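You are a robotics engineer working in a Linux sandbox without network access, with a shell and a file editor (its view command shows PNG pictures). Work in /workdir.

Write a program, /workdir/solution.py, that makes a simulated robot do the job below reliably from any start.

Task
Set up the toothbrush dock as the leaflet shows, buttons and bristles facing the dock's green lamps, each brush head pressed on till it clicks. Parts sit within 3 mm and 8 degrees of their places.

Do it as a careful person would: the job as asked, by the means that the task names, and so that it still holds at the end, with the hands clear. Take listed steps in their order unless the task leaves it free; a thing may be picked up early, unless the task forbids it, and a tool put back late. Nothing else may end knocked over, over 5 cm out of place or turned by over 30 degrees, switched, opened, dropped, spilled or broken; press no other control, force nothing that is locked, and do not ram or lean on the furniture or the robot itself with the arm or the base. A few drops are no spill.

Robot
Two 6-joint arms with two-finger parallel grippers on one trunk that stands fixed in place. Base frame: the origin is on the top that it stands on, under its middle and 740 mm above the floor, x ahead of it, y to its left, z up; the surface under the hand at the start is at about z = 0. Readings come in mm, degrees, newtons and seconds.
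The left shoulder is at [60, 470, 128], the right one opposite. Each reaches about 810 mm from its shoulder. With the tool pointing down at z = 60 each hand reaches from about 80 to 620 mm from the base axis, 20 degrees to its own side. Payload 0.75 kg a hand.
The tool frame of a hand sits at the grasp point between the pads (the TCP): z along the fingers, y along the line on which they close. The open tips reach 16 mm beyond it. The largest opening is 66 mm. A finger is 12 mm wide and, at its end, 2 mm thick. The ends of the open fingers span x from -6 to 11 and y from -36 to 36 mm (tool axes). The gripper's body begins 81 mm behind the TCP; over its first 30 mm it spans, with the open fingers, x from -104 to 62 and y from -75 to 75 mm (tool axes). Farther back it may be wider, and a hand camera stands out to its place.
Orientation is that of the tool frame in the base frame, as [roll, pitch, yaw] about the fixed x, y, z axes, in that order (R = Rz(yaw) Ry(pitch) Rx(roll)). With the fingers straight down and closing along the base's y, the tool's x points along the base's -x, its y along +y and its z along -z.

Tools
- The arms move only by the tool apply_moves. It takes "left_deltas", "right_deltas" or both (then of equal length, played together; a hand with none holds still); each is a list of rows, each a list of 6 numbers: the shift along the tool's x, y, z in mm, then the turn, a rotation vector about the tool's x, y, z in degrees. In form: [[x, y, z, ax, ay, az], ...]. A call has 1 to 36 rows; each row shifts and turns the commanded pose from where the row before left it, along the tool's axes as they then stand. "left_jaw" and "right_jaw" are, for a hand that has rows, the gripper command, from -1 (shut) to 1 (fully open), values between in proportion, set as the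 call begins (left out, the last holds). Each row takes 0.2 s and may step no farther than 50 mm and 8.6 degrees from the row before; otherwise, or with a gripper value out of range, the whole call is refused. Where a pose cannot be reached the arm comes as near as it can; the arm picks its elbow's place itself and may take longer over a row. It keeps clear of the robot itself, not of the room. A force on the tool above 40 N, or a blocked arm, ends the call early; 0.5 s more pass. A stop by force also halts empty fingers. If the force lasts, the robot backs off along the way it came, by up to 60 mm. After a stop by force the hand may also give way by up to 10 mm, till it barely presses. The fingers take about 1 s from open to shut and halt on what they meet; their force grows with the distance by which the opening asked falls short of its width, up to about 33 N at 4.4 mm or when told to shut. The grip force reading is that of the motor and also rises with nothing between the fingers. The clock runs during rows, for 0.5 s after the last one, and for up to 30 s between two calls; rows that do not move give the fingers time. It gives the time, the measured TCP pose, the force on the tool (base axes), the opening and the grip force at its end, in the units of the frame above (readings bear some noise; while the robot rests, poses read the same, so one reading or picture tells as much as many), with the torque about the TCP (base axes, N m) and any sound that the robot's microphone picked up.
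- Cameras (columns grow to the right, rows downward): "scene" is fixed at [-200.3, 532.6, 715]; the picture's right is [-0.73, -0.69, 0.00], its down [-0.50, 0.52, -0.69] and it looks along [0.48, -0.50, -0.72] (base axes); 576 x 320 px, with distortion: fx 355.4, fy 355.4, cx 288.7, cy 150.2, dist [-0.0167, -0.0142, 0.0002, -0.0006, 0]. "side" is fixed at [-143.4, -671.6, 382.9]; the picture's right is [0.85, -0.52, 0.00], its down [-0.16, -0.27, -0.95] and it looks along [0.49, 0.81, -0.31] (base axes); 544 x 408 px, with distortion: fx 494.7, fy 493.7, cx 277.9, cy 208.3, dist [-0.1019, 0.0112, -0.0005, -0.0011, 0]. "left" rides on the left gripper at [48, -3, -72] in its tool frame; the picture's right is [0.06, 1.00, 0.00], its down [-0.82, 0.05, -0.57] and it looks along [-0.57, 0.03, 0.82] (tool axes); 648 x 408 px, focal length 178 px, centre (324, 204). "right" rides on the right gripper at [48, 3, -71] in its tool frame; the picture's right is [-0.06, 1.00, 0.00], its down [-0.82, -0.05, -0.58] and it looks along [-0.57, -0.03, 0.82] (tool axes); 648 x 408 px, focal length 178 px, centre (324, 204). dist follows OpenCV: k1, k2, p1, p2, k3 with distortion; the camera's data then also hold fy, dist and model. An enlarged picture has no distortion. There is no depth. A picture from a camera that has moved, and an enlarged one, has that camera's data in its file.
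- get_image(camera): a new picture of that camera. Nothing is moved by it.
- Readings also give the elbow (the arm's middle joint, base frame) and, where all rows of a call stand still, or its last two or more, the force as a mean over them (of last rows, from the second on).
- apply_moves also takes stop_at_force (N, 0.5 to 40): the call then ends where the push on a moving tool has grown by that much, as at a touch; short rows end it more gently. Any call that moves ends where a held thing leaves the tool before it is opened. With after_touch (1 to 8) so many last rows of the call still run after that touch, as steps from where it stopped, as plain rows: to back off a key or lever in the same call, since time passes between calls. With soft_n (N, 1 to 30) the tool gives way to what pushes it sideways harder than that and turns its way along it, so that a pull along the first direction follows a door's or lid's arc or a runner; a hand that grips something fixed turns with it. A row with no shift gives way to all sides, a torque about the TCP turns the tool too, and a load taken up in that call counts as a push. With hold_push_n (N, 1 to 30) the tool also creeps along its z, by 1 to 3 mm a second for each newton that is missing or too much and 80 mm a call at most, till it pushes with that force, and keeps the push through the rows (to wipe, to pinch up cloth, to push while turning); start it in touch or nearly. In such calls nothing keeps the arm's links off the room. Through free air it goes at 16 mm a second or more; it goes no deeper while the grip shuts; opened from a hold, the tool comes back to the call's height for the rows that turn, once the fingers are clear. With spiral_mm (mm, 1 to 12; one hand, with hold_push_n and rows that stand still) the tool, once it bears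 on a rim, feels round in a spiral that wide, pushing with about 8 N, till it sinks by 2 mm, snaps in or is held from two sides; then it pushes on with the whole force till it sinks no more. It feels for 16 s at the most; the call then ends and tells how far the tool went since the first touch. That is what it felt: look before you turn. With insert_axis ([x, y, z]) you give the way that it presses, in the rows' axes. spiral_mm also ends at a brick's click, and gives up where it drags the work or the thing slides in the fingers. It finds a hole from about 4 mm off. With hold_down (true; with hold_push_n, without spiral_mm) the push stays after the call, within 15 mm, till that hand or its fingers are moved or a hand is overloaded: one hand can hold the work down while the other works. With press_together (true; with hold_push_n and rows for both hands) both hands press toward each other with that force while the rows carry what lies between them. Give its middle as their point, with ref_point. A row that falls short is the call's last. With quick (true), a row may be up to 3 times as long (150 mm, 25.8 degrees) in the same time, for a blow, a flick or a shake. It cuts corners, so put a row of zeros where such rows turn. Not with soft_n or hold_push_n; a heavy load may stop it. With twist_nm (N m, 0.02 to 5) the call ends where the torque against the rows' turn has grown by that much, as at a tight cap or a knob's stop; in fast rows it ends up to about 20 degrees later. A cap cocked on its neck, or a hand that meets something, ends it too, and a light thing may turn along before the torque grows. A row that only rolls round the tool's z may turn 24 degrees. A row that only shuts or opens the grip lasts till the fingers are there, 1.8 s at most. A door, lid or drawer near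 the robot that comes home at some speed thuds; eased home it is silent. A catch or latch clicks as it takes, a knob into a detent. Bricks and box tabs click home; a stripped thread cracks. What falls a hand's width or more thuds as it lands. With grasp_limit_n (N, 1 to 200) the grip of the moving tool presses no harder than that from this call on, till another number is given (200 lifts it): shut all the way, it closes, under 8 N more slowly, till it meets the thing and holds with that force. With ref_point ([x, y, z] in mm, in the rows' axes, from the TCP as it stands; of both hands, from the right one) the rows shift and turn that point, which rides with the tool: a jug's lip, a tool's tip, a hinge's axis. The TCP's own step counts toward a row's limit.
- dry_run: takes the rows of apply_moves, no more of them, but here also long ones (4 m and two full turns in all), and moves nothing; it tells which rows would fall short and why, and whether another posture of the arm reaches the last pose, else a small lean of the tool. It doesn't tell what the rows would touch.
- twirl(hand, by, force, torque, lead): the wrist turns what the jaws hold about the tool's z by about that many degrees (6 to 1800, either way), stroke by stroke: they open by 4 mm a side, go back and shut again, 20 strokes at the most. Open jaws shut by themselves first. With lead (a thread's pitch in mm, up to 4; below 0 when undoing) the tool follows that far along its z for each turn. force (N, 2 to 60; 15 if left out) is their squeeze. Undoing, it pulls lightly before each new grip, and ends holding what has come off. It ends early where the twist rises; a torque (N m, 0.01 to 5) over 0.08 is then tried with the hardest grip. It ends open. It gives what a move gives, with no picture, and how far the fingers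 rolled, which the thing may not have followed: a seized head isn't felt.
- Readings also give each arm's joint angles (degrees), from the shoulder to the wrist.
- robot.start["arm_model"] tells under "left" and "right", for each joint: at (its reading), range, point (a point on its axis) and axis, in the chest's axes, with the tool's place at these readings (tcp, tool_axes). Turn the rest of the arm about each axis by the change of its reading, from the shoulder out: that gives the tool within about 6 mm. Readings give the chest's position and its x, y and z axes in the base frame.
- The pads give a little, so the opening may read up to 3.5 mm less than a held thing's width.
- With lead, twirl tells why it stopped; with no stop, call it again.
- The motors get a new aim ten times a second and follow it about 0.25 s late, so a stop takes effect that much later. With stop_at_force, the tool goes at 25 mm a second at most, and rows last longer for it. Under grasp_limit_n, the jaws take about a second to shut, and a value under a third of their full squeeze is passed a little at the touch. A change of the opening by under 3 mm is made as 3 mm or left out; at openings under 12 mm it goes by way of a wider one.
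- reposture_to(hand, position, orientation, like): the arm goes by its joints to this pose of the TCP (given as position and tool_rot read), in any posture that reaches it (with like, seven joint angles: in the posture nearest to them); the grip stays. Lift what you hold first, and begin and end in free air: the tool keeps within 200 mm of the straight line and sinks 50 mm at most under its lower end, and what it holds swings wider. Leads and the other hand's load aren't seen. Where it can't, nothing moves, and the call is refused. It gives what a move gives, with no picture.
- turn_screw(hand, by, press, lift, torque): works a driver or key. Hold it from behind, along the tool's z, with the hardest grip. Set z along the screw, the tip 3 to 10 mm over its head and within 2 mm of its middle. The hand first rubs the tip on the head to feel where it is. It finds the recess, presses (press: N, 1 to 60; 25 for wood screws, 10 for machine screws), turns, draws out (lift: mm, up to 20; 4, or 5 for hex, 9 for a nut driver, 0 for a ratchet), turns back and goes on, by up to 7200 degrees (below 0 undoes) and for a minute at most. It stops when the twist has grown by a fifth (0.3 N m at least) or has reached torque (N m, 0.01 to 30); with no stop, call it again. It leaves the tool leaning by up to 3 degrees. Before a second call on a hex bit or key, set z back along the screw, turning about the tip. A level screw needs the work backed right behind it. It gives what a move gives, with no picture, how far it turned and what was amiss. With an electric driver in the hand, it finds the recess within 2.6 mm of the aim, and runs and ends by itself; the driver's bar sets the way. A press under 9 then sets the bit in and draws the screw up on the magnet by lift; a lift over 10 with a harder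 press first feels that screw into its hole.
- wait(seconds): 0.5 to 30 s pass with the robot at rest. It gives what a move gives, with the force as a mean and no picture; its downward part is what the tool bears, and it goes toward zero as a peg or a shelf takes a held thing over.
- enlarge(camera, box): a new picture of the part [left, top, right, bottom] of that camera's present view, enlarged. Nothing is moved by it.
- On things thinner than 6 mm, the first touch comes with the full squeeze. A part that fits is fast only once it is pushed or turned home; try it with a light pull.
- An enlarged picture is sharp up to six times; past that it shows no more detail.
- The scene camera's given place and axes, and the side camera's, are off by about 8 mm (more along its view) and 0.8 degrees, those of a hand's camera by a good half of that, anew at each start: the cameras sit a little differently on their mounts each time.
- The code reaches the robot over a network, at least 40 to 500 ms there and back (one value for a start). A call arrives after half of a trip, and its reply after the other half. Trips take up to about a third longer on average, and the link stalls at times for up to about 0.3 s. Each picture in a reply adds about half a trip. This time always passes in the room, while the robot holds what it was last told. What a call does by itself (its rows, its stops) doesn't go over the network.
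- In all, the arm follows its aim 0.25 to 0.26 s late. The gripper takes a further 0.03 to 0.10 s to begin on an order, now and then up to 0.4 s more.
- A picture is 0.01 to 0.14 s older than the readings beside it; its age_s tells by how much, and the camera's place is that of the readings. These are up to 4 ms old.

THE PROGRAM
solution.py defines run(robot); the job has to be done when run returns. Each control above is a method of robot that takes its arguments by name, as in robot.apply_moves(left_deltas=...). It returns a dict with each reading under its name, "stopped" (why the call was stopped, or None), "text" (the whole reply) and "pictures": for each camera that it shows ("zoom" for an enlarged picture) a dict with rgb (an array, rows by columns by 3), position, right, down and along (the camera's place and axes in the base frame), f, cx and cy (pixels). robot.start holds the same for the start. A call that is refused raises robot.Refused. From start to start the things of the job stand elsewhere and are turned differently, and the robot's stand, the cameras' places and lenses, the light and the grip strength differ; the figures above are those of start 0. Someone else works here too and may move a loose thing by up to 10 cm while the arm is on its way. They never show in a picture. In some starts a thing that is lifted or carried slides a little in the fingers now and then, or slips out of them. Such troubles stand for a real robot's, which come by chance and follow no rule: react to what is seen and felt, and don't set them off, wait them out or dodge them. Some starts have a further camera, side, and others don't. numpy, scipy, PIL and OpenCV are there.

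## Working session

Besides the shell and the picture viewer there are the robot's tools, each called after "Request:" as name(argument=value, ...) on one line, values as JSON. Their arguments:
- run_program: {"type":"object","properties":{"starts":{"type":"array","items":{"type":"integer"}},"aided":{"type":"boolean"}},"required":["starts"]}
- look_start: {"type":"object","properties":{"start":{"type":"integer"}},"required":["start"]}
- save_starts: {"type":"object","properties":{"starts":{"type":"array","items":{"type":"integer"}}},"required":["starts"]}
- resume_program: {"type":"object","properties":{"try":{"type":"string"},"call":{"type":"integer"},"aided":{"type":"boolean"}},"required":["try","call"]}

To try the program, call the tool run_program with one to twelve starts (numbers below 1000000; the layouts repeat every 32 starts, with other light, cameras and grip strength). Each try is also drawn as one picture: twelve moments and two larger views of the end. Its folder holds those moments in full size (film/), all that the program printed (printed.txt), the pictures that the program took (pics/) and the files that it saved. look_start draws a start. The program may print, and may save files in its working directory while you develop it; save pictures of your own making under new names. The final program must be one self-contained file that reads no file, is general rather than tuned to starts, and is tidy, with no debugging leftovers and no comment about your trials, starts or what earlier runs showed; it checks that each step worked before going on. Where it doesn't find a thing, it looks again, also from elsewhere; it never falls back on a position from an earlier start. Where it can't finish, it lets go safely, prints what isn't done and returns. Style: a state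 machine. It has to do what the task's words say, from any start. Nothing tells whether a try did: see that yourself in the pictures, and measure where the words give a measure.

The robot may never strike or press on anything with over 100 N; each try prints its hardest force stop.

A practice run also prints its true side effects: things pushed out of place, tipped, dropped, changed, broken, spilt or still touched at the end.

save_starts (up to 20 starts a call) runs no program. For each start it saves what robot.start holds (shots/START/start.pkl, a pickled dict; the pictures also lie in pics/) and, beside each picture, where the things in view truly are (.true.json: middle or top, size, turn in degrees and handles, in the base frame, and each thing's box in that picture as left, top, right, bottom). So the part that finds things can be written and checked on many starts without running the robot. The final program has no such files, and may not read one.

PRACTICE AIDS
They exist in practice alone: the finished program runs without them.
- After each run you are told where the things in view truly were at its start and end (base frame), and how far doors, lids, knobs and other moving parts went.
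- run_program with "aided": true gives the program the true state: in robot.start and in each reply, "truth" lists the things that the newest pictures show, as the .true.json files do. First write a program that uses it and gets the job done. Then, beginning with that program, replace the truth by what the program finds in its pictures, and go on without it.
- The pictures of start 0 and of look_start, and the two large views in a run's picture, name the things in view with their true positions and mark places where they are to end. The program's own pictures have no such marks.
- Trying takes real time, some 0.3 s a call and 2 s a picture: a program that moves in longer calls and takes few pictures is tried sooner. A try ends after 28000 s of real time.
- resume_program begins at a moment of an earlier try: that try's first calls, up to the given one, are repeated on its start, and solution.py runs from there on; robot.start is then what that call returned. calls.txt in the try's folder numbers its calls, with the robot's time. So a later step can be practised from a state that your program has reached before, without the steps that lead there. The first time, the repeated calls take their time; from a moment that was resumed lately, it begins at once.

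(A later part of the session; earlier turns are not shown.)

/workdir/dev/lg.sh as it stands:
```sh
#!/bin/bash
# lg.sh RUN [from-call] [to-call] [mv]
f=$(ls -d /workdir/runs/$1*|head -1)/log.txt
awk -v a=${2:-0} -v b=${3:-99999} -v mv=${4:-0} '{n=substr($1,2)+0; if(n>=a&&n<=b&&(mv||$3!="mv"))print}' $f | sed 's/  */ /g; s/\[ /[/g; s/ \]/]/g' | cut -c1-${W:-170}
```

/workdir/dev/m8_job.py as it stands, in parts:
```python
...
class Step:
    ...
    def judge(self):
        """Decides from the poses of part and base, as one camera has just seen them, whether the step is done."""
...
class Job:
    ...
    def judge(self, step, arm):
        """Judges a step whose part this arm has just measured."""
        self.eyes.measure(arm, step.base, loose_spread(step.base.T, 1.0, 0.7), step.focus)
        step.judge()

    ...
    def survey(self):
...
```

Request:
run_program(starts=[8,9,13], aided=true)

```text
start 8: the program ran to its end; ended at 3311 s after 1555 calls; force stops 2, the hardest at 48 N; side effects: none; picture: runs/027_start8/film.png
truly, at the start (base frame, mm): toothbrush dock middle [234.0, 188.0, 21.0], turned -154.0 degrees; drip tray middle [198.0, 412.0, 8.0], turned 75.0 degrees; pink toothbrush handle middle [356.0, 360.0, 93.0], turned -85.0 degrees; yellow name ring middle [417.0, -68.0, 5.0], turned 10.0 degrees; black toothbrush handle middle [376.0, 488.0, 93.0], turned -121.0 degrees; green name ring middle [154.0, -14.0, 5.0], turned -56.0 degrees; teal toothbrush handle middle [366.0, 424.0, 93.0], turned -91.0 degrees; orange name ring middle [363.0, 58.0, 5.0], turned 23.0 degrees; brush head middle [296.0, -119.0, 50.0], turned -82.0 degrees; brush head middle [304.0, -174.0, 50.0], turned -82.0 degrees; brush head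 middle [312.0, -228.0, 50.0], turned -82.0 degrees; handle block middle [366.0, 424.0, 12.0], turned -99.0 degrees; peg board middle [306.0, -173.0, 14.0], turned -82.0 degrees; leaflet middle [560.0, 135.0, 133.0], turned -88.0 degrees
truly, at the end (base frame, mm): toothbrush dock middle [234.0, 188.0, 21.0], turned -154.0 degrees; drip tray middle [237.0, 183.0, 32.0], turned -155.0 degrees; pink toothbrush handle middle [291.0, 209.0, 116.0], turned -154.0 degrees; yellow name ring middle [290.0, 209.0, 173.0], turned -116.0 degrees; black toothbrush handle middle [237.0, 183.0, 116.0], turned -155.0 degrees; green name ring middle [237.0, 184.0, 173.0], turned -80.0 degrees; teal toothbrush handle middle [182.0, 158.0, 116.0], turned -154.0 degrees; orange name ring middle [182.0, 158.0, 173.0], turned 8.0 degrees; brush head middle [334.0, -110.0, 15.0], turned -133.0 degrees; brush head middle [275.0, 181.0, 43.0], turned -169.0 degrees; brush head middle [236.0, 185.0, 215.0], turned -156.0 degrees; handle block middle [363.0, 424.0, 12.0], turned -100.0 degrees; peg board middle [300.0, -176.0, 14.0], turned -82.0 degrees
Not in place: brush head 2, brush head 3

start 9: the program ran to its end; ended at 1203 s after 785 calls; force stops 0; side effects: none; picture: runs/027_start9/film.png
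truly, at the start (base frame, mm): toothbrush dock middle [280.0, 88.0, 21.0], turned -163.0 degrees; drip tray middle [191.0, 251.0, 8.0], turned -20.0 degrees; pink toothbrush handle middle [192.0, 402.0, 93.0], turned -107.0 degrees; yellow name ring middle [389.0, -245.0, 5.0], turned -45.0 degrees; black toothbrush handle middle [259.0, 514.0, 93.0], turned -143.0 degrees; green name ring middle [234.0, -224.0, 5.0], turned 119.0 degrees; teal toothbrush handle middle [226.0, 457.0, 93.0], turned -112.0 degrees; orange name ring middle [449.0, 29.0, 5.0], turned -147.0 degrees; brush head middle [401.0, -55.0, 50.0], turned -93.0 degrees; brush head middle [398.0, -110.0, 50.0], turned -93.0 degrees; brush head middle [395.0, -165.0, 50.0], turned -93.0 degrees; handle block middle [225.0, 458.0, 12.0], turned -121.0 degrees; leaflet middle [599.0, 264.0, 133.0], turned -93.0 degrees
truly, at the end (base frame, mm): toothbrush dock middle [280.0, 88.0, 21.0], turned -163.0 degrees; drip tray middle [282.0, 82.0, 32.0], turned 17.0 degrees; pink toothbrush handle middle [339.0, 100.0, 116.0], turned -163.0 degrees; yellow name ring middle [338.0, 100.0, 173.0], turned -18.0 degrees; black toothbrush handle middle [281.0, 83.0, 116.0], turned -164.0 degrees; green name ring middle [281.0, 84.0, 173.0], turned -155.0 degrees; teal toothbrush handle middle [224.0, 66.0, 116.0], turned -163.0 degrees; orange name ring middle [224.0, 65.0, 173.0], turned 130.0 degrees; brush head middle [223.0, 68.0, 216.0], turned -162.0 degrees; brush head middle [338.0, 102.0, 215.0], turned -164.0 degrees; brush head middle [281.0, 85.0, 216.0], turned -165.0 degrees; handle block middle [224.0, 458.0, 12.0], turned -121.0 degrees
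The dock is set up.

start 13: the program ran to its end; ended at 1834 s after 1057 calls; force stops 1, the hardest at 47 N; side effects: none; picture: runs/027_start13/film.png
truly, at the start (base frame, mm): toothbrush dock middle [226.0, -66.0, 21.0], turned -53.0 degrees; drip tray middle [352.0, 526.0, 8.0], turned -15.0 degrees; pink toothbrush handle middle [473.0, 199.0, 93.0], turned -51.0 degrees; yellow name ring middle [575.0, -236.0, 5.0], turned 92.0 degrees; black toothbrush handle middle [417.0, 317.0, 93.0], turned -87.0 degrees; green name ring middle [422.0, 122.0, 5.0], turned -45.0 degrees; teal toothbrush handle middle [445.0, 258.0, 93.0], turned -57.0 degrees; orange name ring middle [409.0, -87.0, 5.0], turned 67.0 degrees; brush head middle [504.0, -43.0, 50.0], turned -90.0 degrees; brush head middle [504.0, -98.0, 50.0], turned -90.0 degrees; brush head middle [504.0, -153.0, 50.0], turned -90.0 degrees; handle block middle [445.0, 258.0, 12.0], turned -65.0 degrees; peg board middle [506.0, -98.0, 14.0], turned -90.0 degrees; leaflet middle [662.0, 67.0, 133.0], turned -89.0 degrees
truly, at the end (base frame, mm): toothbrush dock middle [226.0, -64.0, 21.0], turned -52.0 degrees; drip tray middle [230.0, -62.0, 32.0], turned 128.0 degrees; pink toothbrush handle middle [193.0, -14.0, 116.0], turned -53.0 degrees; yellow name ring middle [194.0, -14.0, 173.0], turned 152.0 degrees; black toothbrush handle middle [230.0, -61.0, 116.0], turned -52.0 degrees; green name ring middle [230.0, -62.0, 173.0], turned 104.0 degrees; teal toothbrush handle middle [266.0, -108.0, 116.0], turned -53.0 degrees; orange name ring middle [267.0, -108.0, 173.0], turned 65.0 degrees; brush head middle [265.0, -109.0, 215.0], turned -52.0 degrees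; brush head middle [192.0, -15.0, 215.0], turned -53.0 degrees; brush head middle [228.0, -63.0, 216.0], turned -52.0 degrees; handle block middle [441.0, 261.0, 12.0], turned -65.0 degrees
The dock is set up.
```

```bash
cd /workdir/dev && cat sm.sh; cat > dg.sh <<'EOF'
#!/bin/bash
# digest: dg.sh RUN [from to]
f=$(ls -d /workdir/runs/$1*|head -1)/log.txt
awk -v a=${2:-0} -v b=${3:-99999} '{n=substr($1,2)+0} /^\[/{ok=(n>=a&&n<=b)} ok' $f | grep -E "PLAN|LOST|INTERRUPTED|BUG|Error|FORCED|judge.*False|guesses|thud|survey.*None" | sed -E 's/array|[][()]//g; s/ +/ /g; s/\., /,/g; s/, /,/g' | cut -c1-${W:-150}
EOF
chmod +x dg.sh; ./dg.sh 027_start9; echo; ./dg.sh 027_start13
```

```text
#!/bin/bash
# sm.sh RUN_DIRPREFIX [from] [to] : digest of a log
W=${W:-150} ./lg.sh $1 ${2:-0} ${3:-99999} | grep "PLAN\|INTERR\|LOST\|BUG\|Error\|TEXT\|judge\|STATE \(SURVEY\|VERIFY\|LET_GO\|PUT_ASIDE\|PARK\)" | grep -v "TEXT stops so far: [0-9]*, the hardest at [0-9]* N$"
49 t83 guesses leaflet 1.6,604,260,0,-0,-0,-94,1.13,616,332,0,-0,-0,-94,1.05,604,176,0,-0,-0,-94.
52 t91 guesses peg board 1.96,406,-108,0,0,0,90,0.92,399,-157,0,0,0,90,0.88,406,-59,0,0,0,84.
55 t98 guesses handle block 0.39,231,459,0,0,0,60,0.13,210,417,0,0,0,60,0.12,175,403,0,0,0,12.
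58 t105 guesses drip tray 1.52,203,256,0,0,0,162,0.7,168,263,0,0,0,162,0.69,245,242,0,0,0,162.
66 t117 guesses green ring 2.16,243,-224,0,0,0,0.
69 t125 guesses yellow ring 2.79,399,-245,0,0,0,0.
71 t128 guesses orange ring 1.75,453,34,0,0,0,0.
81 t148 PLAN drip tray left cost 11.3 lean 0 q -58. -3. 137. -2. 46. -41. spot None
85 t156 LOST drip tray
104 t187 guesses drip tray 1.99,291,291,0,0,0,162,1.04,256,305,0,0,0,162,0.86,326,277,0,0,0,162.
106 t190 PLAN drip tray left cost 11.3 lean 0 q -40. 1. 132. -2. 47. 155. spot None
139 t238 PLAN black handle left cost 2.5 lean 0 q 12. -26. 135. -1. 72. 82. spot None
148 t252 FORCED DROP black handle 340.64 411.31 90.88
150 t256 INTERRUPTED the fingers are empty
165 t277 guesses black handle 2.29,369,364,14,-38,-104,104,2.14,284,260,14,-86,31,-31,0.98,318,288,14,-88,24,-24,0.78,330,324,0,0,0,0.
168 t282 PLAN black handle left cost 20.2 lean 43 q -66. 16. 125. 41. 68. -144. spot None
192 t318 PLAN black handle left cost 20.3 lean 43 q -65. 15. 128. 42. 67. 35. spot None
194 t325 INTERRUPTED the grasp no longer fits
195 t328 PLAN black handle left cost 20.3 lean 44 q -65. 15. 128. 42. 67. -145. spot None
229 t372 judge black handle 1.83 1.5 -0.69 0.57 -0.84 0.41 False 0.41
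232 t375 judge black handle 0.02 0.62 -1.07 -0.27 0.04 55. False 55.0
232 t375 PLAN black handle left cost 1.9 lean 0 q -59. 18. 80. -1. 82. -43. spot None
260 t410 PLAN pink handle left cost 2.8 lean 0 q -25. -38. 142. -1. 77. -50. spot None
293 t452 PLAN teal handle left cost 2.8 lean 0 q -4. -34. 140. -1. 75. 55. spot None
302 t464 FORCED DROP teal handle 259.38 403.92 84.95
304 t468 INTERRUPTED the fingers are empty
319 t488 guesses teal handle 0.92,307,383,15,-70,-33,42,0.84,195,511,-25,-8,44,-154,0.63,221,481,49,-43,119,-91,0.46,239,422,56,-105,-28,21.
322 t493 PLAN teal handle left cost 34.4 lean 12 q 14. -34. 152. -15. 64. 47. spot 345. 350. 0. -0. -0. -90.
350 t536 PLAN teal handle left cost 2.8 lean 0 q -23. -6. 117. -1. 69. 121. spot None
376 t570 PLAN green ring right cost 6.2 lean 20 q 66. 6. 129. -23. 53. -62. spot None
390 t599 INTERRUPTED the way is out of reach
410 t629 PLAN yellow ring right cost 12.3 lean 0 q 32. 20. 104. 3. 58. 6. spot 240. -35. 0. 0. 0. 0.
432 t664 PLAN yellow ring left cost 1.8 lean 0 q -70. 43. 63. -1. 74. -52. spot None
460 t704 PLAN orange ring left cost 2.5 lean 10 q -46. 49. 52. -7. 70. 33. spot None
489 t740 PLAN brush head 1 right cost 8.8 lean 28 q 28. 29. 89. 33. 72. 71. spot None
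502 t764 FORCED DROP brush head 1 381.57 -158.59 116. 
504 t769 INTERRUPTED the fingers are empty
520 t791 guesses brush head 1 1.52,354,-114,8,-90,8,-8,0.16,354,-93,0,0,0,0.
522 t794 PLAN brush head 1 right cost 47.7 lean 12 q 55. 32. 85. -10. 64. -21. spot 272. -144. 8. -89. -15. -21.
533 t811 INTERRUPTED the part can't be placed as it is held
545 t830 PLAN brush head 1 right cost 33.7 lean 40 q 74. 23. 112. -51. 53. -61. spot 275. -35. 0. 0. 0. 30.
567 t863 PLAN brush head 1 left cost 1.4 lean 0 q -66. 46. 56. -1. 79. -98. spot None
606 t921 PLAN brush head 2 right cost 11.6 lean 0 q 44. 34. 76. 3. 73. 101. spot 275. -35. 0. 0. 0. 180.
628 t963 PLAN brush head 2 left cost 1.5 lean 0 q -67. 45. 58. -2. 78. 111. spot None
639 t991 FORCED DROP brush head 2 307.05 -75.14 213.1 
640 t993 mv l 3 299. -65. 239. err -0.06 -1.38 0.39 -0.27 -0.94 -0.2 cmd 0.04 -2.06 0.63 -0.11 -0.47 -0.04 q -66. 33. 42. -1. 82. 105. F 2. -5. 1. w 6
640 t993 TEXT heard: thud
641 t996 INTERRUPTED the fingers are empty
656 t1017 guesses brush head 2 1.73,303,-84,8,-21,116,-116,0.64,308,-98,0,0,0,0,0.21,341,-191,8,-89,-16,16,0.08,310,-120,8,-90,8,-8.
658 t1020 PLAN brush head 2 right cost 19.9 lean 36 q 40. 20. 114. 56. 44. -101. spot None
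696 t1075 PLAN brush head 3 right cost 6.1 lean 20 q 41. 51. 47. 22. 93. 68. spot None
709 t1094 FORCED DROP brush head 3 388.48 -49.68 85.27
711 t1098 INTERRUPTED the fingers are empty
727 t1121 guesses brush head 3 1.46,386,-45,12,0,0,0,0.67,428,5,8,-32,-87,116,0.21,386,-44,20,-30,110,-110.
729 t1126 PLAN brush head 3 right cost 6.0 lean 20 q 43. 49. 50. 21. 93. 66. spot None

48 t85 guesses leaflet 0.98,676,68,0,0,0,-86,0.72,748,116,0,0,0,-62,0.52,700,212,0,-0,-0,-102.
50 t90 guesses peg board 1.38,504,-101,0,0,0,90,0.9,420,284,0,0,0,114,0.69,504,-66,0,0,0,90.
53 t101 guesses handle block 1.13,441,263,0,0,0,114,0.54,455,228,0,0,0,114,0.39,420,312,0,0,0,114.
56 t109 guesses drip tray 0.88,357,529,0,0,0,168,0.57,322,536,0,0,0,162,0.5,392,515,0,0,0,162.
64 t122 guesses green ring 2.11,420,124,0,0,0,0.
66 t125 guesses yellow ring 1.87,576,-236,0,0,0,0.
69 t134 guesses orange ring 2.23,408,-86,0,0,0,0.
77 t146 PLAN drip tray left cost 12.4 lean 0 q 11. 3. 130. 1. 47. -152. spot None
125 t222 PLAN black handle left cost 6.2 lean 20 q -15. 18. 88. -14. 88. -45. spot None
139 t248 FORCED DROP black handle 377.95 286.67 114.86
140 t250 mv l 3 383. 286. 239. err -0.4 -0.69 -0.04 0.42 -0.63 -0.1 cmd -0.45 -1.43 -0.41 0.09 -0.25 -0.23 q -22. 9. 78. -14. 103. -62. F 1. -1. -2. w
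140 t250 TEXT heard: thud
141 t253 INTERRUPTED the fingers are empty
156 t273 guesses black handle 
156 t273 guesses black handle 0.68,265,548,14,-38,-104,104,0.65,179,444,14,-86,31,-31,0.43,-89,-401,14,-11,-122,122,0.43,-122,-535,14,-89,16,-16.
163 t287 PLAN black handle left cost 32.6 lean 39 q 32. 16. 125. -10. 77. -10. spot 345. -35. 0. 0. 0. 180.
188 t330 PLAN black handle right cost 2.0 lean 0 q 57. 35. 59. -0. 86. 149. spot None
231 t396 PLAN pink handle left cost 5.4 lean 0 q -33. 28. 69. 1. 83. -111. spot None
260 t434 PLAN teal handle left cost 14.6 lean 0 q -29. 18. 86. 1. 77. -61. spot 310. 35. 0. -0. -0. -150.
282 t470 PLAN teal handle right cost 3.7 lean 10 q 62. 37. 56. 4. 78. 153. spot None
299 t499 FORCED DROP teal handle 320.25 8.21 60.96
301 t504 INTERRUPTED the fingers are empty
317 t528 guesses teal handle 1.97,390,-119,14,-86,-31,31,1.95,321,-13,14,-30,110,-110,0.7,349,-102,14,-89,-16,16,0.64,351,-43,14,-21,116,-116.
323 t541 PLAN teal handle right cost 21.6 lean 48 q 29. 37. 91. 51. 69. 60. spot None
345 t580 PLAN teal handle right cost 20.5 lean 49 q 47. 32. 99. 73. 34. -103. spot None
378 t633 judge teal handle 0.21 -0.37 0.18 0.05 0.04 0.27 False 0.27
384 t646 judge teal handle 0.67 -0.22 0.13 -0.31 -0.14 102.47 False 102.47
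384 t646 PLAN teal handle right cost 2.8 lean 0 q 61. 13. 89. -1. 78. -37. spot None
421 t698 PLAN green ring left cost 4.9 lean 10 q -45. 45. 62. 2. 83. 6. spot None
434 t721 INTERRUPTED the way is out of reach
453 t742 PLAN yellow ring right cost 2.5 lean 10 q 21. 50. 51. 9. 78. 91. spot None
494 t799 PLAN orange ring right cost 1.7 lean 0 q 48. 40. 70. -1. 69. 0. spot None
497 t803 LOST orange ring
516 t836 guesses orange ring 2.13,394,27,0,0,0,0.
519 t847 PLAN orange ring right cost 2.4 lean 10 q 56. 51. 50. 2. 69. -13. spot None
553 t896 PLAN brush head 1 right cost 1.3 lean 0 q 36. 45. 57. -1. 78. -52. spot None
564 t915 FORCED DROP brush head 1 399.98 -101.37 168.23
565 t917 mv r 3 399. -99. 199. err -0.15 -0.91 -0.03 0.25 -0.45 -0.41 cmd -0.04 -1.64 -0.42 -0.03 -0.06 -0.24 q 49. 33. 49. -4. 100. -50. F 2. 3. 0. w
565 t917 TEXT heard: thud
566 t919 INTERRUPTED the fingers are empty
582 t943 guesses brush head 1 1.49,464,-81,8,-69,-69,69.
586 t950 guesses brush head 1 1.46,464,-80,8,-69,-69,69,0.39,-17,185,8,-89,-16,16,0.18,-5,306,8,-30,-110,110,0.13,11,-140,8,-45,-98,98.
618 t1043 guesses brush head 1 1.7,395,-81,8,-69,69,-69.
620 t1046 PLAN brush head 1 right cost 39.5 lean 2 q 47. 43. 66. 0. 73. 49. spot 271. -350. 8. -52. 79. -52.
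643 t1081 PLAN brush head 1 right cost 30.9 lean 44 q 18. 26. 110. 11. 87. -165. spot 380. -175. 0. 0. 0. 0.
666 t1126 PLAN brush head 1 right cost 1.3 lean 0 q 43. 24. 96. -1. 60. 45. spot None
715 t1188 PLAN brush head 2 right cost 2.5 lean 10 q 37. 46. 54. 7. 73. 128. spot None
727 t1211 FORCED DROP brush head 2 286.26 -21.71 284.26
728 t1212 mv r 3 286. -32. 313. err 0.1 -0.76 -1.05 -0.27 -0.3 0.31 cmd 0.19 -0.77 -0.56 -0.1 0.03 0.12 q 60. 22. 45. 8. 98. 144. F 1. 2. 1. w 65.6 he
728 t1212 TEXT heard: thud
729 t1215 INTERRUPTED the fingers are empty
744 t1237 guesses brush head 2 0.46,217,-0,49,-103,72,-41.
748 t1248 guesses brush head 2 0.51,216,-1,49,-103,72,-41,0.38,-43,255,8,-21,116,-116,0.18,-5,306,8,-30,-110,110,0.14,-42,-199,8,-86,31,-31.
781 t1343 guesses brush head 2 0.34,277,22,11,-39,-56,99.
784 t1350 PLAN brush head 2 left cost 32.0 lean 21 q -59. 37. 76. -20. 71. -73. spot None
793 t1367 INTERRUPTED the part can't be placed as it is held
803 t1384 PLAN brush head 2 left cost 36.2 lean 30 q -60. 18. 116. -22. 18. -144. spot 380. -70. 0. 0. 0. -60.
816 t1432 INTERRUPTED stopped in row 5 left hand: the force on the tool passed its limit at 47 N the readings are from after the stop; the commanded p
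817 t1433 PLAN brush head 2 left cost 37.2 lean 50 q -53. 19. 125. -112. 25. 122. spot 380. -70. 0. -0. -0. -90.
820 t1442 INTERRUPTED the grasp no longer fits
821 t1446 PLAN brush head 2 left cost 40.1 lean 1 q -60. 33. 83. 1. 64. 12. spot 176. 165. 8. 45. 78. -16.
852 t1495 PLAN brush head 2 left cost 31.4 lean 43 q -60. 37. 87. -12. 97. 165. spot 380. -35. 0. -0. -0. -90.
857 t1503 INTERRUPTED the place is out of reach
858 t1506 PLAN brush head 2 left cost 37.4 lean 45 q -63. 41. 82. -7. 102. -24. spot 380. -70. 0. -0. -0. -90.
886 t1552 PLAN brush head 2 right cost 2.4 lean 9 q 49. 32. 82. 5. 58. 143. spot None
934 t1620 PLAN brush head 3 right cost 4.9 lean 20 q 39. 50. 48. 15. 69. 127. spot None
945 t1637 FORCED DROP brush head 3 472.02 -49.37 80.56
947 t1642 INTERRUPTED the fingers are empty
963 t1667 guesses brush head 3 1.2,394,-65,8,-69,69,-69,0.13,433,-72,8,-68,47,-58.
971 t1693 guesses brush head 3 1.05,469,-75,8,-74,-62,62,0.4,-17,185,8,-89,-16,16,0.17,-43,225,8,-90,8,-8,0.14,11,-146,8,-45,-98,98.
973 t1698 PLAN brush head 3 left cost 32.3 lean 39 q -65. 62. 37. 38. 65. -71. spot 380. -70. 0. -0. -0. -150.
1000 t1746 PLAN brush head 3 right cost 1.3 lean 0 q 52. 39. 70. -1. 71. 21. spot None
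```

```bash
cd /workdir/dev && ./dg.sh 027_start8 | grep -v "guesses" | tail -n +2 | cut -c1-140; W=190 ./lg.sh 027_start13 803 817 1 | grep -v "STATE"
```

```text
85 t174 INTERRUPTED a pose was out of reach
86 t176 PLAN drip tray left cost 27.8 lean 28 q -62. -6. 147. 19. 62. -154. spot None
91 t188 INTERRUPTED a pose was out of reach
92 t190 PLAN drip tray left cost 27.7 lean 0 q -47. -19. 153. -2. 45. 55. spot None
120 t232 PLAN black handle left cost 2.6 lean 0 q 4. -5. 115. -2. 69. 60. spot None
130 t247 FORCED DROP black handle 244.66 451.45 86.66
132 t251 INTERRUPTED the fingers are empty
154 t286 PLAN black handle left cost 35.6 lean 33 q -57. 10. 130. 21. 68. -156. spot 170. 350. 0. 0. 0. 150.
157 t297 INTERRUPTED the grasp no longer fits
158 t301 PLAN black handle left cost 22.0 lean 31 q -57. 9. 129. 19. 67. 25. spot None
160 t308 INTERRUPTED the grasp no longer fits
161 t311 PLAN black handle left cost 21.8 lean 30 q -57. 9. 129. 19. 67. 25. spot None
172 t328 LOST black handle
173 t330 INTERRUPTED stopped in row 1 left hand: the force on the tool passed its limit at 48 N the readings are from after the stop; the co
191 t356 PLAN black handle left cost 21.9 lean 30 q -58. 7. 132. 19. 66. -156. spot None
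223 t400 judge black handle 0.68 -0.02 -0.6 -0.22 -0.13 0.89 False 0.89
228 t406 judge black handle -0.19 0.23 -1.13 -0.13 -0.09 79.37 False 79.37
228 t406 PLAN black handle left cost 1.9 lean 0 q -57. -3. 108. -2. 74. -76. spot None
266 t449 PLAN pink handle left cost 2.8 lean 0 q -19. -5. 115. -2. 69. -67. spot None
293 t487 PLAN teal handle left cost 2.8 lean 0 q -8. -6. 116. -2. 69. 29. spot None
304 t504 FORCED DROP teal handle 320.2 363.61 71.23
306 t509 INTERRUPTED the fingers are empty
332 t554 PLAN teal handle left cost 37.1 lean 21 q -61. -13. 151. 31. 34. 94. spot 205. 385. 0. 0. 0. 120.
358 t600 PLAN teal handle left cost 2.8 lean 0 q -29. -34. 141. -2. 72. -48. spot None
389 t639 PLAN green ring left cost 4.1 lean 10 q -74. 34. 81. -13. 64. -92. spot None
414 t671 PLAN yellow ring left cost 6.4 lean 20 q -54. 53. 48. -8. 60. -165. spot None
441 t706 PLAN orange ring left cost 1.7 lean 0 q -53. 38. 73. -2. 68. -7. spot None
470 t740 PLAN brush head 1 right cost 11.5 lean 0 q 44. 9. 117. -0. 54. -49. spot 240. 0. 0. -0. -0. -150.
493 t776 PLAN brush head 1 left cost 1.3 lean 0 q -68. 35. 75. -2. 68. -102. spot None
504 t797 FORCED DROP brush head 1 243.76 43.14 126.35
505 t799 mv l 3 248. 45. 155. err 0.07 -0.76 -0.41 0.28 -0.19 -0.31 cmd 0.17 -1.5 -0.01 -0.01 0.19 -0.16 q -65. 23. 72. -2. 86. -97. F 2. -4
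505 t799 TEXT heard: thud | stops so far: 1,the hardest at 48 N
506 t802 INTERRUPTED the fingers are empty
524 t829 PLAN brush head 1 left cost 39.5 lean 3 q -63. 23. 99. -2. 54. -7. spot 364. 104. 8. -5. -106. 95.
550 t868 PLAN brush head 1 left cost 22.5 lean 39 q -64. 49. 61. 29. 94. -133. spot None
601 t936 PLAN brush head 2 right cost 11.5 lean 0 q 50. 14. 109. -1. 57. 97. spot 240. 0. 0. 0. 0. 180.
624 t980 PLAN brush head 2 left cost 1.3 lean 0 q -68. 35. 76. -2. 68. 108. spot None
635 t1007 FORCED DROP brush head 2 285.03 111.64 186.74
636 t1009 mv l 3 282. 110. 218. err -0.2 -0.66 -0.14 -0.12 -0.49 -0.04 cmd -0.08 -1.4 0.23 0.16 -0.1 -0.19 q -57. 13. 74. -2. 93. 105. F 2. 
636 t1009 TEXT heard: thud | stops so far: 1,the hardest at 48 N
637 t1011 INTERRUPTED the fingers are empty
757 t1314 survey brush head 2 None
757 t1314 PLAN brush head 3 left cost 7.2 lean 20 q -69. 50. 48. 5. 63. -22. spot None
760 t1321 INTERRUPTED stopped in row 7 left hand: the force on the tool passed its limit at 46 N the readings are from after the stop; the c
821 t1470 LOST brush head 2
953 t1802 survey brush head 2 None
953 t1802 PLAN brush head 3 left cost 10.0 lean 28 q -65. 44. 62. -13. 47. -160. spot None
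956 t1816 INTERRUPTED the grasp no longer fits
1059 t2064 LOST brush head 2
1189 t2398 survey brush head 2 None
1189 t2398 PLAN brush head 3 left cost 10.8 lean 20 q -70. 51. 47. 5. 63. 155. spot None
1202 t2424 FORCED DROP brush head 3 283.87 -97.6 83.24
1204 t2428 INTERRUPTED the fingers are empty
1350 t2822 survey brush head 3 None
1443 t3036 survey brush head 3 None
1539 t3279 survey brush head 3 None
[803 t1384] fit 293 brush head 2 l share 0.95 n 116 miss 0.51 sur 5.0 f 513 moved [7.05 5.29 1.02 3.78 -1.19 0.15] true [274.0, 69.0, 7.0] -74 tilt=91 foot_top_z=[-1.0, 16.0]
[803 t1384] PLAN brush head 2 left cost 36.2 lean 30 q [-60. 18. 116. -22. 18. -144.] spot [380. -70. 0. 0. 0. -60.]
[804 t1392] mv l 25 [273. 63. 99.] err [-0.1 -0.23 -0.34 -0.39 -0.12 0.13] cmd [-0.2 -0.98 0.04 -0.11 -0.5 -0.03] q [-60. 8. 110. -12. 33. -156.] F [1. -3. -1.] w 32.8 
[805 t1392] fit 294 brush head 2 l share 0.87 n 104 miss 0.52 sur 0.8 f 740 moved [0.27 -1.16 0.56 0.2 0.32 -0.03] true [274.0, 69.0, 7.0] -74 tilt=91 foot_top_z=[-1.0, 16.0]
[806 t1395] mv l 7 [272. 63. 19.] err [0.08 -0.46 -0.15 -0.35 -0.38 0.48] cmd [0.18 0.29 0.23 -0.63 -0.76 0.64] q [-60. 17. 116. -21. 20. -145.] F [-0. -0. 1.] w 32.8 
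[807 t1396] mv l 4 [272. 62. 15.] err [0.08 0.38 -0.29 0.22 -0.26 0.31] cmd [0.23 0.85 -0. -0.27 -0.87 0.76] q [-60. 18. 116. -24. 18. -143.] F [-7. 10. 16.] w 32.1 
[807 t1396] settle [-2.03 1.02 1.19 -0.04 0.43 0.26] [0.08 0.38 -0.29 0.22 -0.26 0.31]
[808 t1398] mv l 5 [273. 61. 15.] err [0.03 0.21 -0.16 0.52 0.14 -1.22] cmd [0.23 0.95 -0.08 0.19 -0.66 -0.56] q [-60. 18. 116. -24. 18. -141.] F [-5. 9. 14.] w 33.2 
[808 t1398] settle [-0.5 -0.16 1.18 -0.15 -0.4 -0.67] [0.03 0.21 -0.16 0.52 0.14 -1.22]
[809 t1398] fit 295 brush head 2 l share 0.84 n 99 miss 0.43 sur 1.0 f 438 moved [-0.76 0.59 0.07 -0.05 -0.02 -0.04] true [274.0, 69.0, 7.0] -74 tilt=91 foot_top_z=[-1.0, 16.0]
[809 t1398] fit 296 brush head 2 l share 0.98 n 120 miss 0.46 sur 0.7 f 438 moved [-0.89 0.64 0.02 0.03 0.29 -14.47] true [274.0, 69.0, 7.0] -74 tilt=91 foot_top_z=[-1.0, 16.0]
[809 t1398] grasp off [0.11 -1.82 -0.02 -12.6 0.05 -6.44]
[810 t1406] mv l 126 [254. 50. 25.] err [-2.2 1.05 2.18 46.5 -2.33 211.12] cmd [-2. 1.79 2.26 46.72 -3.12 211.47] q [-65. 16. 116. -8. 16. -53.] F [-6. -3. 8.] w 32.0 
[811 t1414] mv l 126 [267. 58. 24.] err [-2.1 1.33 1.54 28.96 -1.77 120.83] cmd [-1.89 2.07 1.63 29.18 -2.56 121.17] q [-65. 16. 117. 10. 16. 37.] F [0. -5. 4.] w 32.3 
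[812 t1422] mv l 126 [272. 62. 25.] err [-0.82 1.53 0.55 10.83 -1.29 31.94] cmd [-0.62 2.27 0.64 11.06 -2.08 32.28] q [-66. 16. 118. 28. 15. 126.] F [0. -1. -1.] w 32.8 
[813 t1427] mv l 126 [271. 60. 19.] err [-0.17 0.74 -0.26 1.28 0.29 -2.29] cmd [0.04 1.48 -0.18 1.51 -0.5 -1.95] q [-67. 17. 119. 38. 14. 160.] F [-5. 11. 16.] w 32.5 
[813 t1427] settle [-0.15 0.08 4.4 -0.26 -0.35 -0.93] [-0.17 0.74 -0.26 1.28 0.29 -2.29]
[814 t1428] mv l 5 [271. 60. 19.] err [0.04 0.64 0. 0.89 -0.34 -2.33] cmd [0.13 1.9 -0.09 2.01 -0.93 -3.03] q [-67. 17. 119. 38. 14. 160.] F [-11. 20. 27.] w 32.5 
[814 t1428] settle [-0.17 -0.21 4.48 0.28 -0.73 -1.2] [0.04 0.64 0. 0.89 -0.34 -2.33]
[815 t1430] mv l 5 [272. 58. 19.] err [-0.03 0.41 0.15 -0.08 0.19 -0.64] cmd [0.07 1.95 0.06 1.44 -0.56 -2.02] q [-67. 17. 118. 39. 14. 158.] F [-11. 20. 30.] w 32.5 
[815 t1430] settle [0.87 -2.09 4.38 -0.43 -0.54 -0.63] [-0.03 0.41 0.15 -0.08 0.19 -0.64]
[816 t1432] mv l 5 [272. 59. 20.] err [0.12 0.43 0.4 0.45 -0.67 -0.71] cmd [0.21 2.15 0.37 1.94 -1.33 -2.37] q [-67. 17. 118. 39. 15. 158.] F [-1. 2. 4.] w 32.5 stopped in row 5 (left hand):
[816 t1432] TEXT stops so far: 1, the hardest at 47 N | stopped in row 5 (left hand): the force on the tool passed its limit at 47 N (the readings are from after the stop); the commanded pos
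[816 t1432] INTERRUPTED stopped in row 5 (left hand): the force on the tool passed its limit at 47 N (the readings are from after the stop); the commanded pose is now the measured one
[817 t1433] mv l 5 [272. 59. 62.] err [0.22 -0.27 0.05 -0.65 -0.35 0.71] cmd [0.12 -1.02 -0.33 -0.93 0.03 0.87] q [-67. 12. 116. 26. 22. 171.] F [1. -0. -2.] w 32.8 stops so far: 1, the hard
[817 t1433] TEXT stops so far: 1, the hardest at 47 N
[817 t1433] PLAN brush head 2 left cost 37.2 lean 50 q [-53. 19. 125. -112. 25. 122.] spot [380. -70. 0. -0. -0. -90.]
```

View /workdir/runs/027_start8/film.png

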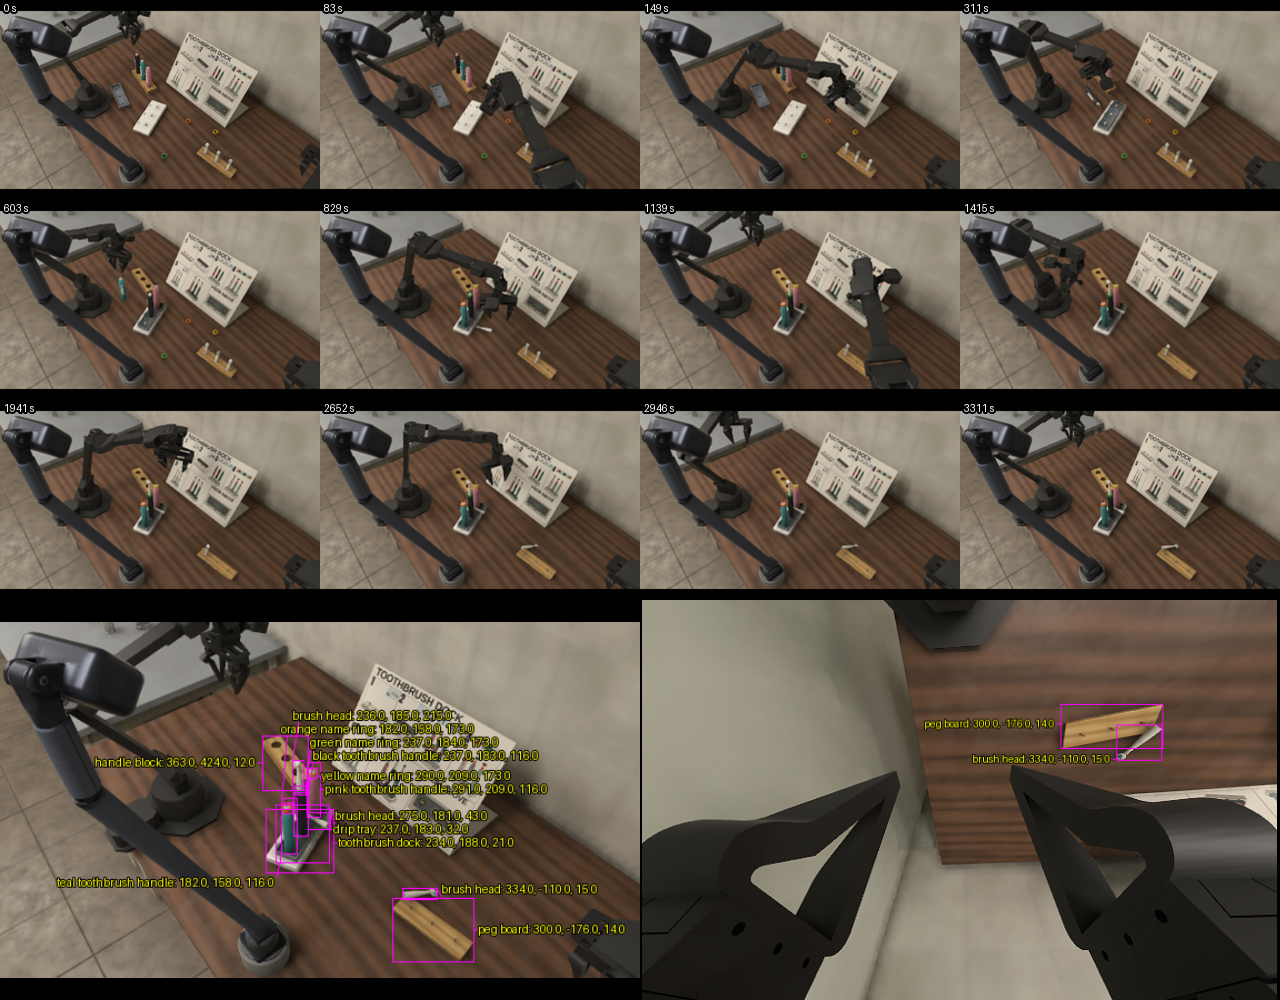

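```bash
cd /workdir/dev && W=200 ./lg.sh 027_start8 757 762 1 | grep -v "STATE\|survey\|resid\|errors\|TEXT\|guesses" | tail -7; W=200 ./lg.sh 027_start8 161 174 1 | grep -v "STATE\|TEXT\|settle"
```

```text
[757 t1314] PLAN brush head 3 left cost 7.2 lean 20 q [-69. 50. 48. 5. 63. -22.] spot None
[758 t1319] mv l 22 [296. -117. 119.] err [-0.06 -1.89 1.11 -0.13 -0.51 -0.1] cmd [-0.16 -1.14 0.73 0.15 -0.89 -0.26] q [-69. 52. 29. 4. 80. -20.] F [-1. 6. -1.] w 36.0 stops so far: 1, the hardest at
[759 t1319] fit 280 brush head 3 l share 0.99 n 108 miss 0.31 sur 2.8 f 703 moved [7.28 -7.74 0.98 -0.12 0.24 -0.41] true [293.0, -125.0, 50.0] -83 tilt=0 foot_top_z=[12.0, 88.0]
[760 t1321] mv l 7 [297. -131. 107.] err [-0.56 3.12 2.7 -0.13 -0.74 -0.16] cmd [-0.66 3.87 3.08 0.15 -1.12 -0.32] q [-69. 49. 40. 5. 67. -21.] F [-1. 2. 0.] w 36.0 stopped in row 7 (left hand): the f
[760 t1321] INTERRUPTED stopped in row 7 (left hand): the force on the tool passed its limit at 46 N (the readings are from after the stop); the commanded pose is now the measured one
[761 t1323] mv l 6 [296. -130. 160.] err [0.01 -2.18 3.95 0.17 -2.5 -0.09] cmd [-0.01 -1.43 3.57 -0.11 -2.12 0.07] q [-69. 56. 14. 4. 86. -20.] F [-0. 0. 0.] w 36.0 stops so far: 2, the hardest at 48 
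[762 t1327] mv l 14 [286. 234. 325.] err [-0.69 2.07 -1.33 1.25 1.02 -0.41] cmd [-0.59 1.32 -0.95 0.97 1.4 -0.57] q [-45. -5. 76. -3. 106. -49.] F [2. -2. 1.] w 65.9 stops so far: 2, the hardest at 48
[161 t311] mv l 9 [238. 316. 196.] err [-0.22 -0.02 -0.39 -0.36 0.06 -0.09] cmd [-0.22 -0.77 -0.77 -0.08 0.44 0.07] q [-57. -9. 112. 18. 101. 37.] F [0. 0. -2.] w 44.0 
[161 t311] PLAN black handle left cost 21.8 lean 30 q [-57. 9. 129. 19. 67. 25.] spot None
[162 t314] mv l 4 [237. 314. 106.] err [-0.16 -0.36 -0.11 0.03 0.02 -0.31] cmd [-0.06 0.39 0.27 -0.25 -0.36 -0.47] q [-57. -3. 123. 17. 84. 32.] F [-1. 0. 3.] w 44.0 
[163 t314] fit 50 black handle l share 0.84 n 155 miss 0.72 sur 1.0 f 349 moved [-0.26 0.91 0.01 0.35 0.01 0.61] true [245.0, 353.0, 14.0] 172 tilt=90 foot_top_z=[-3.0, 31.0]
[163 t314] panel black handle True 0.36 -12.0 0.36 False
[164 t316] mv l 7 [239. 314. 27.] err [-0.39 -0.72 0.05 -0.3 0.39 -0.32] cmd [-0.49 0.03 0.43 -0.02 0.01 -0.48] q [-57. 7. 129. 19. 68. 26.] F [1. -1. 2.] w 44.0 
[165 t318] mv l 4 [236. 314. 19.] err [-0.03 -0.03 -0.14 -0.01 0.07 -0.05] cmd [-0.16 0.29 0.27 0.1 -0.07 -0.4] q [-57. 8. 130. 19. 67. 25.] F [0. -1. 1.] w 44.0 
[166 t318] fit 51 black handle l share 0.73 n 135 miss 0.70 sur 1.2 f 236 moved [0.66 -0.09 0.98 0.21 -0.22 0.32] true [245.0, 353.0, 14.0] 172 tilt=90 foot_top_z=[-3.0, 31.0]
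[166 t318] panel black handle True 0.43 -42.0 0.36 False
[166 t318] fit 52 black handle l share 0.59 n 116 miss 0.54 sur 0.9 f 236 moved [0.3 -0.36 -0.16 0.03 -0.21 -0.28] true [245.0, 353.0, 14.0] 172 tilt=90 foot_top_z=[-3.0, 31.0]
[166 t318] grasp off [0.02 -4.01 2.92 -36.21 0.49 -21.]
[167 t322] mv l 18 [240. 314. 31.] err [0.07 1.74 -0.14 -0.34 -1.96 0.28] cmd [-0.06 2.06 0.27 -0.8 -2.1 -0.07] q [-43. 25. 111. 2. 94. 61.] F [-7. 9. 38.] w 36.8 
[168 t325] mv l 5 [242. 310. 31.] err [0.27 2.03 0.28 -0.39 -1.46 0.1] cmd [0.19 3.4 0.59 -1.09 -2.65 -0.06] q [-44. 25. 110. 2. 93. 61.] F [1. -1. 17.] w 34.4 
[169 t326] mv l 5 [243. 310. 30.] err [0.09 1.87 0.31 -0.2 -1.34 -0.01] cmd [0.13 3.91 0.75 -1.07 -3.19 -0.13] q [-43. 25. 110. 2. 93. 61.] F [-2. 2. 25.] w 33.0 
[170 t328] mv l 5 [243. 310. 30.] err [-0.03 1.8 0.33 -0.12 -1.17 -0.02] cmd [0.06 4.52 0.91 -1.08 -3.62 -0.14] q [-43. 25. 110. 2. 93. 61.] F [-3. 3. 32.] w 31.8 
[171 t328] fit 53 black handle l share 0.48 n 88 miss 0.73 sur 2.6 f 246 moved [0.1 -0.68 -0.84 1.94 2.96 0.] true [235.0, 355.0, 14.0] -8 tilt=90 foot_top_z=[-5.0, 33.0]
[171 t328] fit 54 black handle l share 0.48 n 88 miss 0.75 sur 1.3 f 246 moved [-0.03 -0.53 -1.02 2.1 2.86 0.14] true [235.0, 355.0, 14.0] -8 tilt=90 foot_top_z=[-5.0, 33.0]
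[172 t328] fit 55 black handle l share 0.50 n 91 miss 0.76 sur 0.8 f 246 moved [1.35 -0.47 -0.56 1.83 2.98 0.08] true [235.0, 355.0, 14.0] -8 tilt=90 foot_top_z=[-5.0, 33.0]
[172 t328] fit 56 black handle l share 0.50 n 92 miss 0.62 sur 2.3 f 246 moved [-4.11 -4.97 -2.93 1.32 1.87 -8.01] true [235.0, 355.0, 14.0] -8 tilt=90 foot_top_z=[-5.0, 33.0]
[172 t328] LOST black handle
[173 t330] mv l 5 [241. 311. 34.] err [0.18 2.09 0.34 -0.09 -2.43 -0.76] cmd [0.26 4.81 0.92 -1.05 -4.88 -0.88] q [-44. 24. 110. 2. 94. 62.] F [0. -1. -1.] w 39.8 stopped in row 1 (left hand): the for
[173 t330] INTERRUPTED stopped in row 1 (left hand): the force on the tool passed its limit at 48 N (the readings are from after the stop); the commanded pose is now the measured one
[174 t332] mv l 5 [240. 310. 35.] err [0.17 0.18 -0.06 0.02 -0.01 -0.37] cmd [0.17 0.18 -0.06 0.02 -0.01 -0.37] q [-44. 24. 110. 2. 94. 62.] F [-5. 2. 12.] w 41.9 stops so far: 1, the hardest at 48 N
```

```bash
cd /workdir/runs && for d in 019_start0 021_start0 021_start4 021_start5 022_start0 023_start1 023_start5 023_start6 024_start11 024_start13; do grep -B8 "INTERRUPTED.*\(left the tool\|fingers are empty\)" $d/log.txt | grep " mv \|INTERR" | sed -E 's/err .*\] w/ w/; s/\(the readings.*//' | tail -3 | cut -c1-120 | sed "s/^/$d /"; done
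```

```text
019_start0 [232 t402]    mv r 6 [296.  53. 235.]  w 21.8  
019_start0 [233 t407]    mv r 19 [178. -35.  66.]  w 0.0 stopped in row 19 (right hand): the held thing left the tool; the commande
019_start0 [233 t407] INTERRUPTED stopped in row 19 (right hand): the held thing left the tool; the commanded pose is now the measu
021_start0 [90 t188]    mv l 6 [109. 228.  67.]  w 55.2  
021_start0 [92 t191]    mv l 17 [185. 147. 104.]  w 12.1 stopped in row 8 (left hand): the held thing left the tool; the commanded 
021_start0 [92 t191] INTERRUPTED stopped in row 8 (left hand): the held thing left the tool; the commanded pose is now the measured
021_start4 [285 t489]    mv l 6 [197. -33.  62.]  w 21.7  
021_start4 [287 t490]    mv l 13 [200.  -8. 139.]  w 0.0 stopped in row 4 (left hand): the held thing left the tool; the commanded 
021_start4 [287 t490] INTERRUPTED stopped in row 4 (left hand): the held thing left the tool; the commanded pose is now the measure
021_start5 [221 t426]    mv r 6 [ 304. -271.   69.]  w 21.4  
021_start5 [223 t430]    mv r 19 [295. -99. 216.]  w 0.0 stopped in row 10 (right hand): the held thing left the tool; the commande
021_start5 [223 t430] INTERRUPTED stopped in row 10 (right hand): the held thing left the tool; the commanded pose is now the measu
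022_start0 [259 t438]    mv r 5 [110. -27.  16.]  w 21.6  
022_start0 [260 t439]    mv r 6 [109. -32.  58.]  w 0.0 stopped in row 6 (right hand): the held thing left the tool; the commanded 
022_start0 [260 t439] INTERRUPTED stopped in row 6 (right hand): the held thing left the tool; the commanded pose is now the measur
023_start1 [88 t173]    mv l 8 [109. 161.  78.]  w 2.1  
023_start1 [90 t175]    mv l 12 [207. 183.  90.]  w 0.0 stopped in row 6 (left hand): the held thing left the tool; the commanded p
023_start1 [90 t175] INTERRUPTED stopped in row 6 (left hand): the held thing left the tool; the commanded pose is now the measured
023_start5 [260 t500]    mv r 8 [ 299. -280.   78.]  w 21.7  
023_start5 [262 t503]    mv r 19 [ 337. -190.  129.]  w 0.0 stopped in row 5 (right hand): the held thing left the tool; the comman
023_start5 [262 t503] INTERRUPTED stopped in row 5 (right hand): the held thing left the tool; the commanded pose is now the measur
023_start6 [119 t258]    mv l 8 [252. 277.  76.]  w 55.6  
023_start6 [121 t260]    mv l 13 [282. 190.  90.]  w 7.2 stopped in row 5 (left hand): the held thing left the tool; the commanded 
023_start6 [121 t260] INTERRUPTED stopped in row 5 (left hand): the held thing left the tool; the commanded pose is now the measure
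024_start11 [457 t721]    mv l 8 [350. -57.  95.]  w 13.9  
024_start11 [459 t724]    mv l 37 [344. -27. 234.]  w 0.0 stopped in row 7 (left hand): the held thing left the tool; the commanded 
024_start11 [459 t724] INTERRUPTED stopped in row 7 (left hand): the held thing left the tool; the commanded pose is now the measure
024_start13 [87 t164]    mv l 8 [344. 528.  77.]  w 55.4  
024_start13 [89 t173]    mv l 39 [281. -37. 116.]  w 0.0 stopped in row 36 (left hand): the held thing left the tool; the commanded 
024_start13 [89 t173] INTERRUPTED stopped in row 36 (left hand): the held thing left the tool; the commanded pose is now the measure
```

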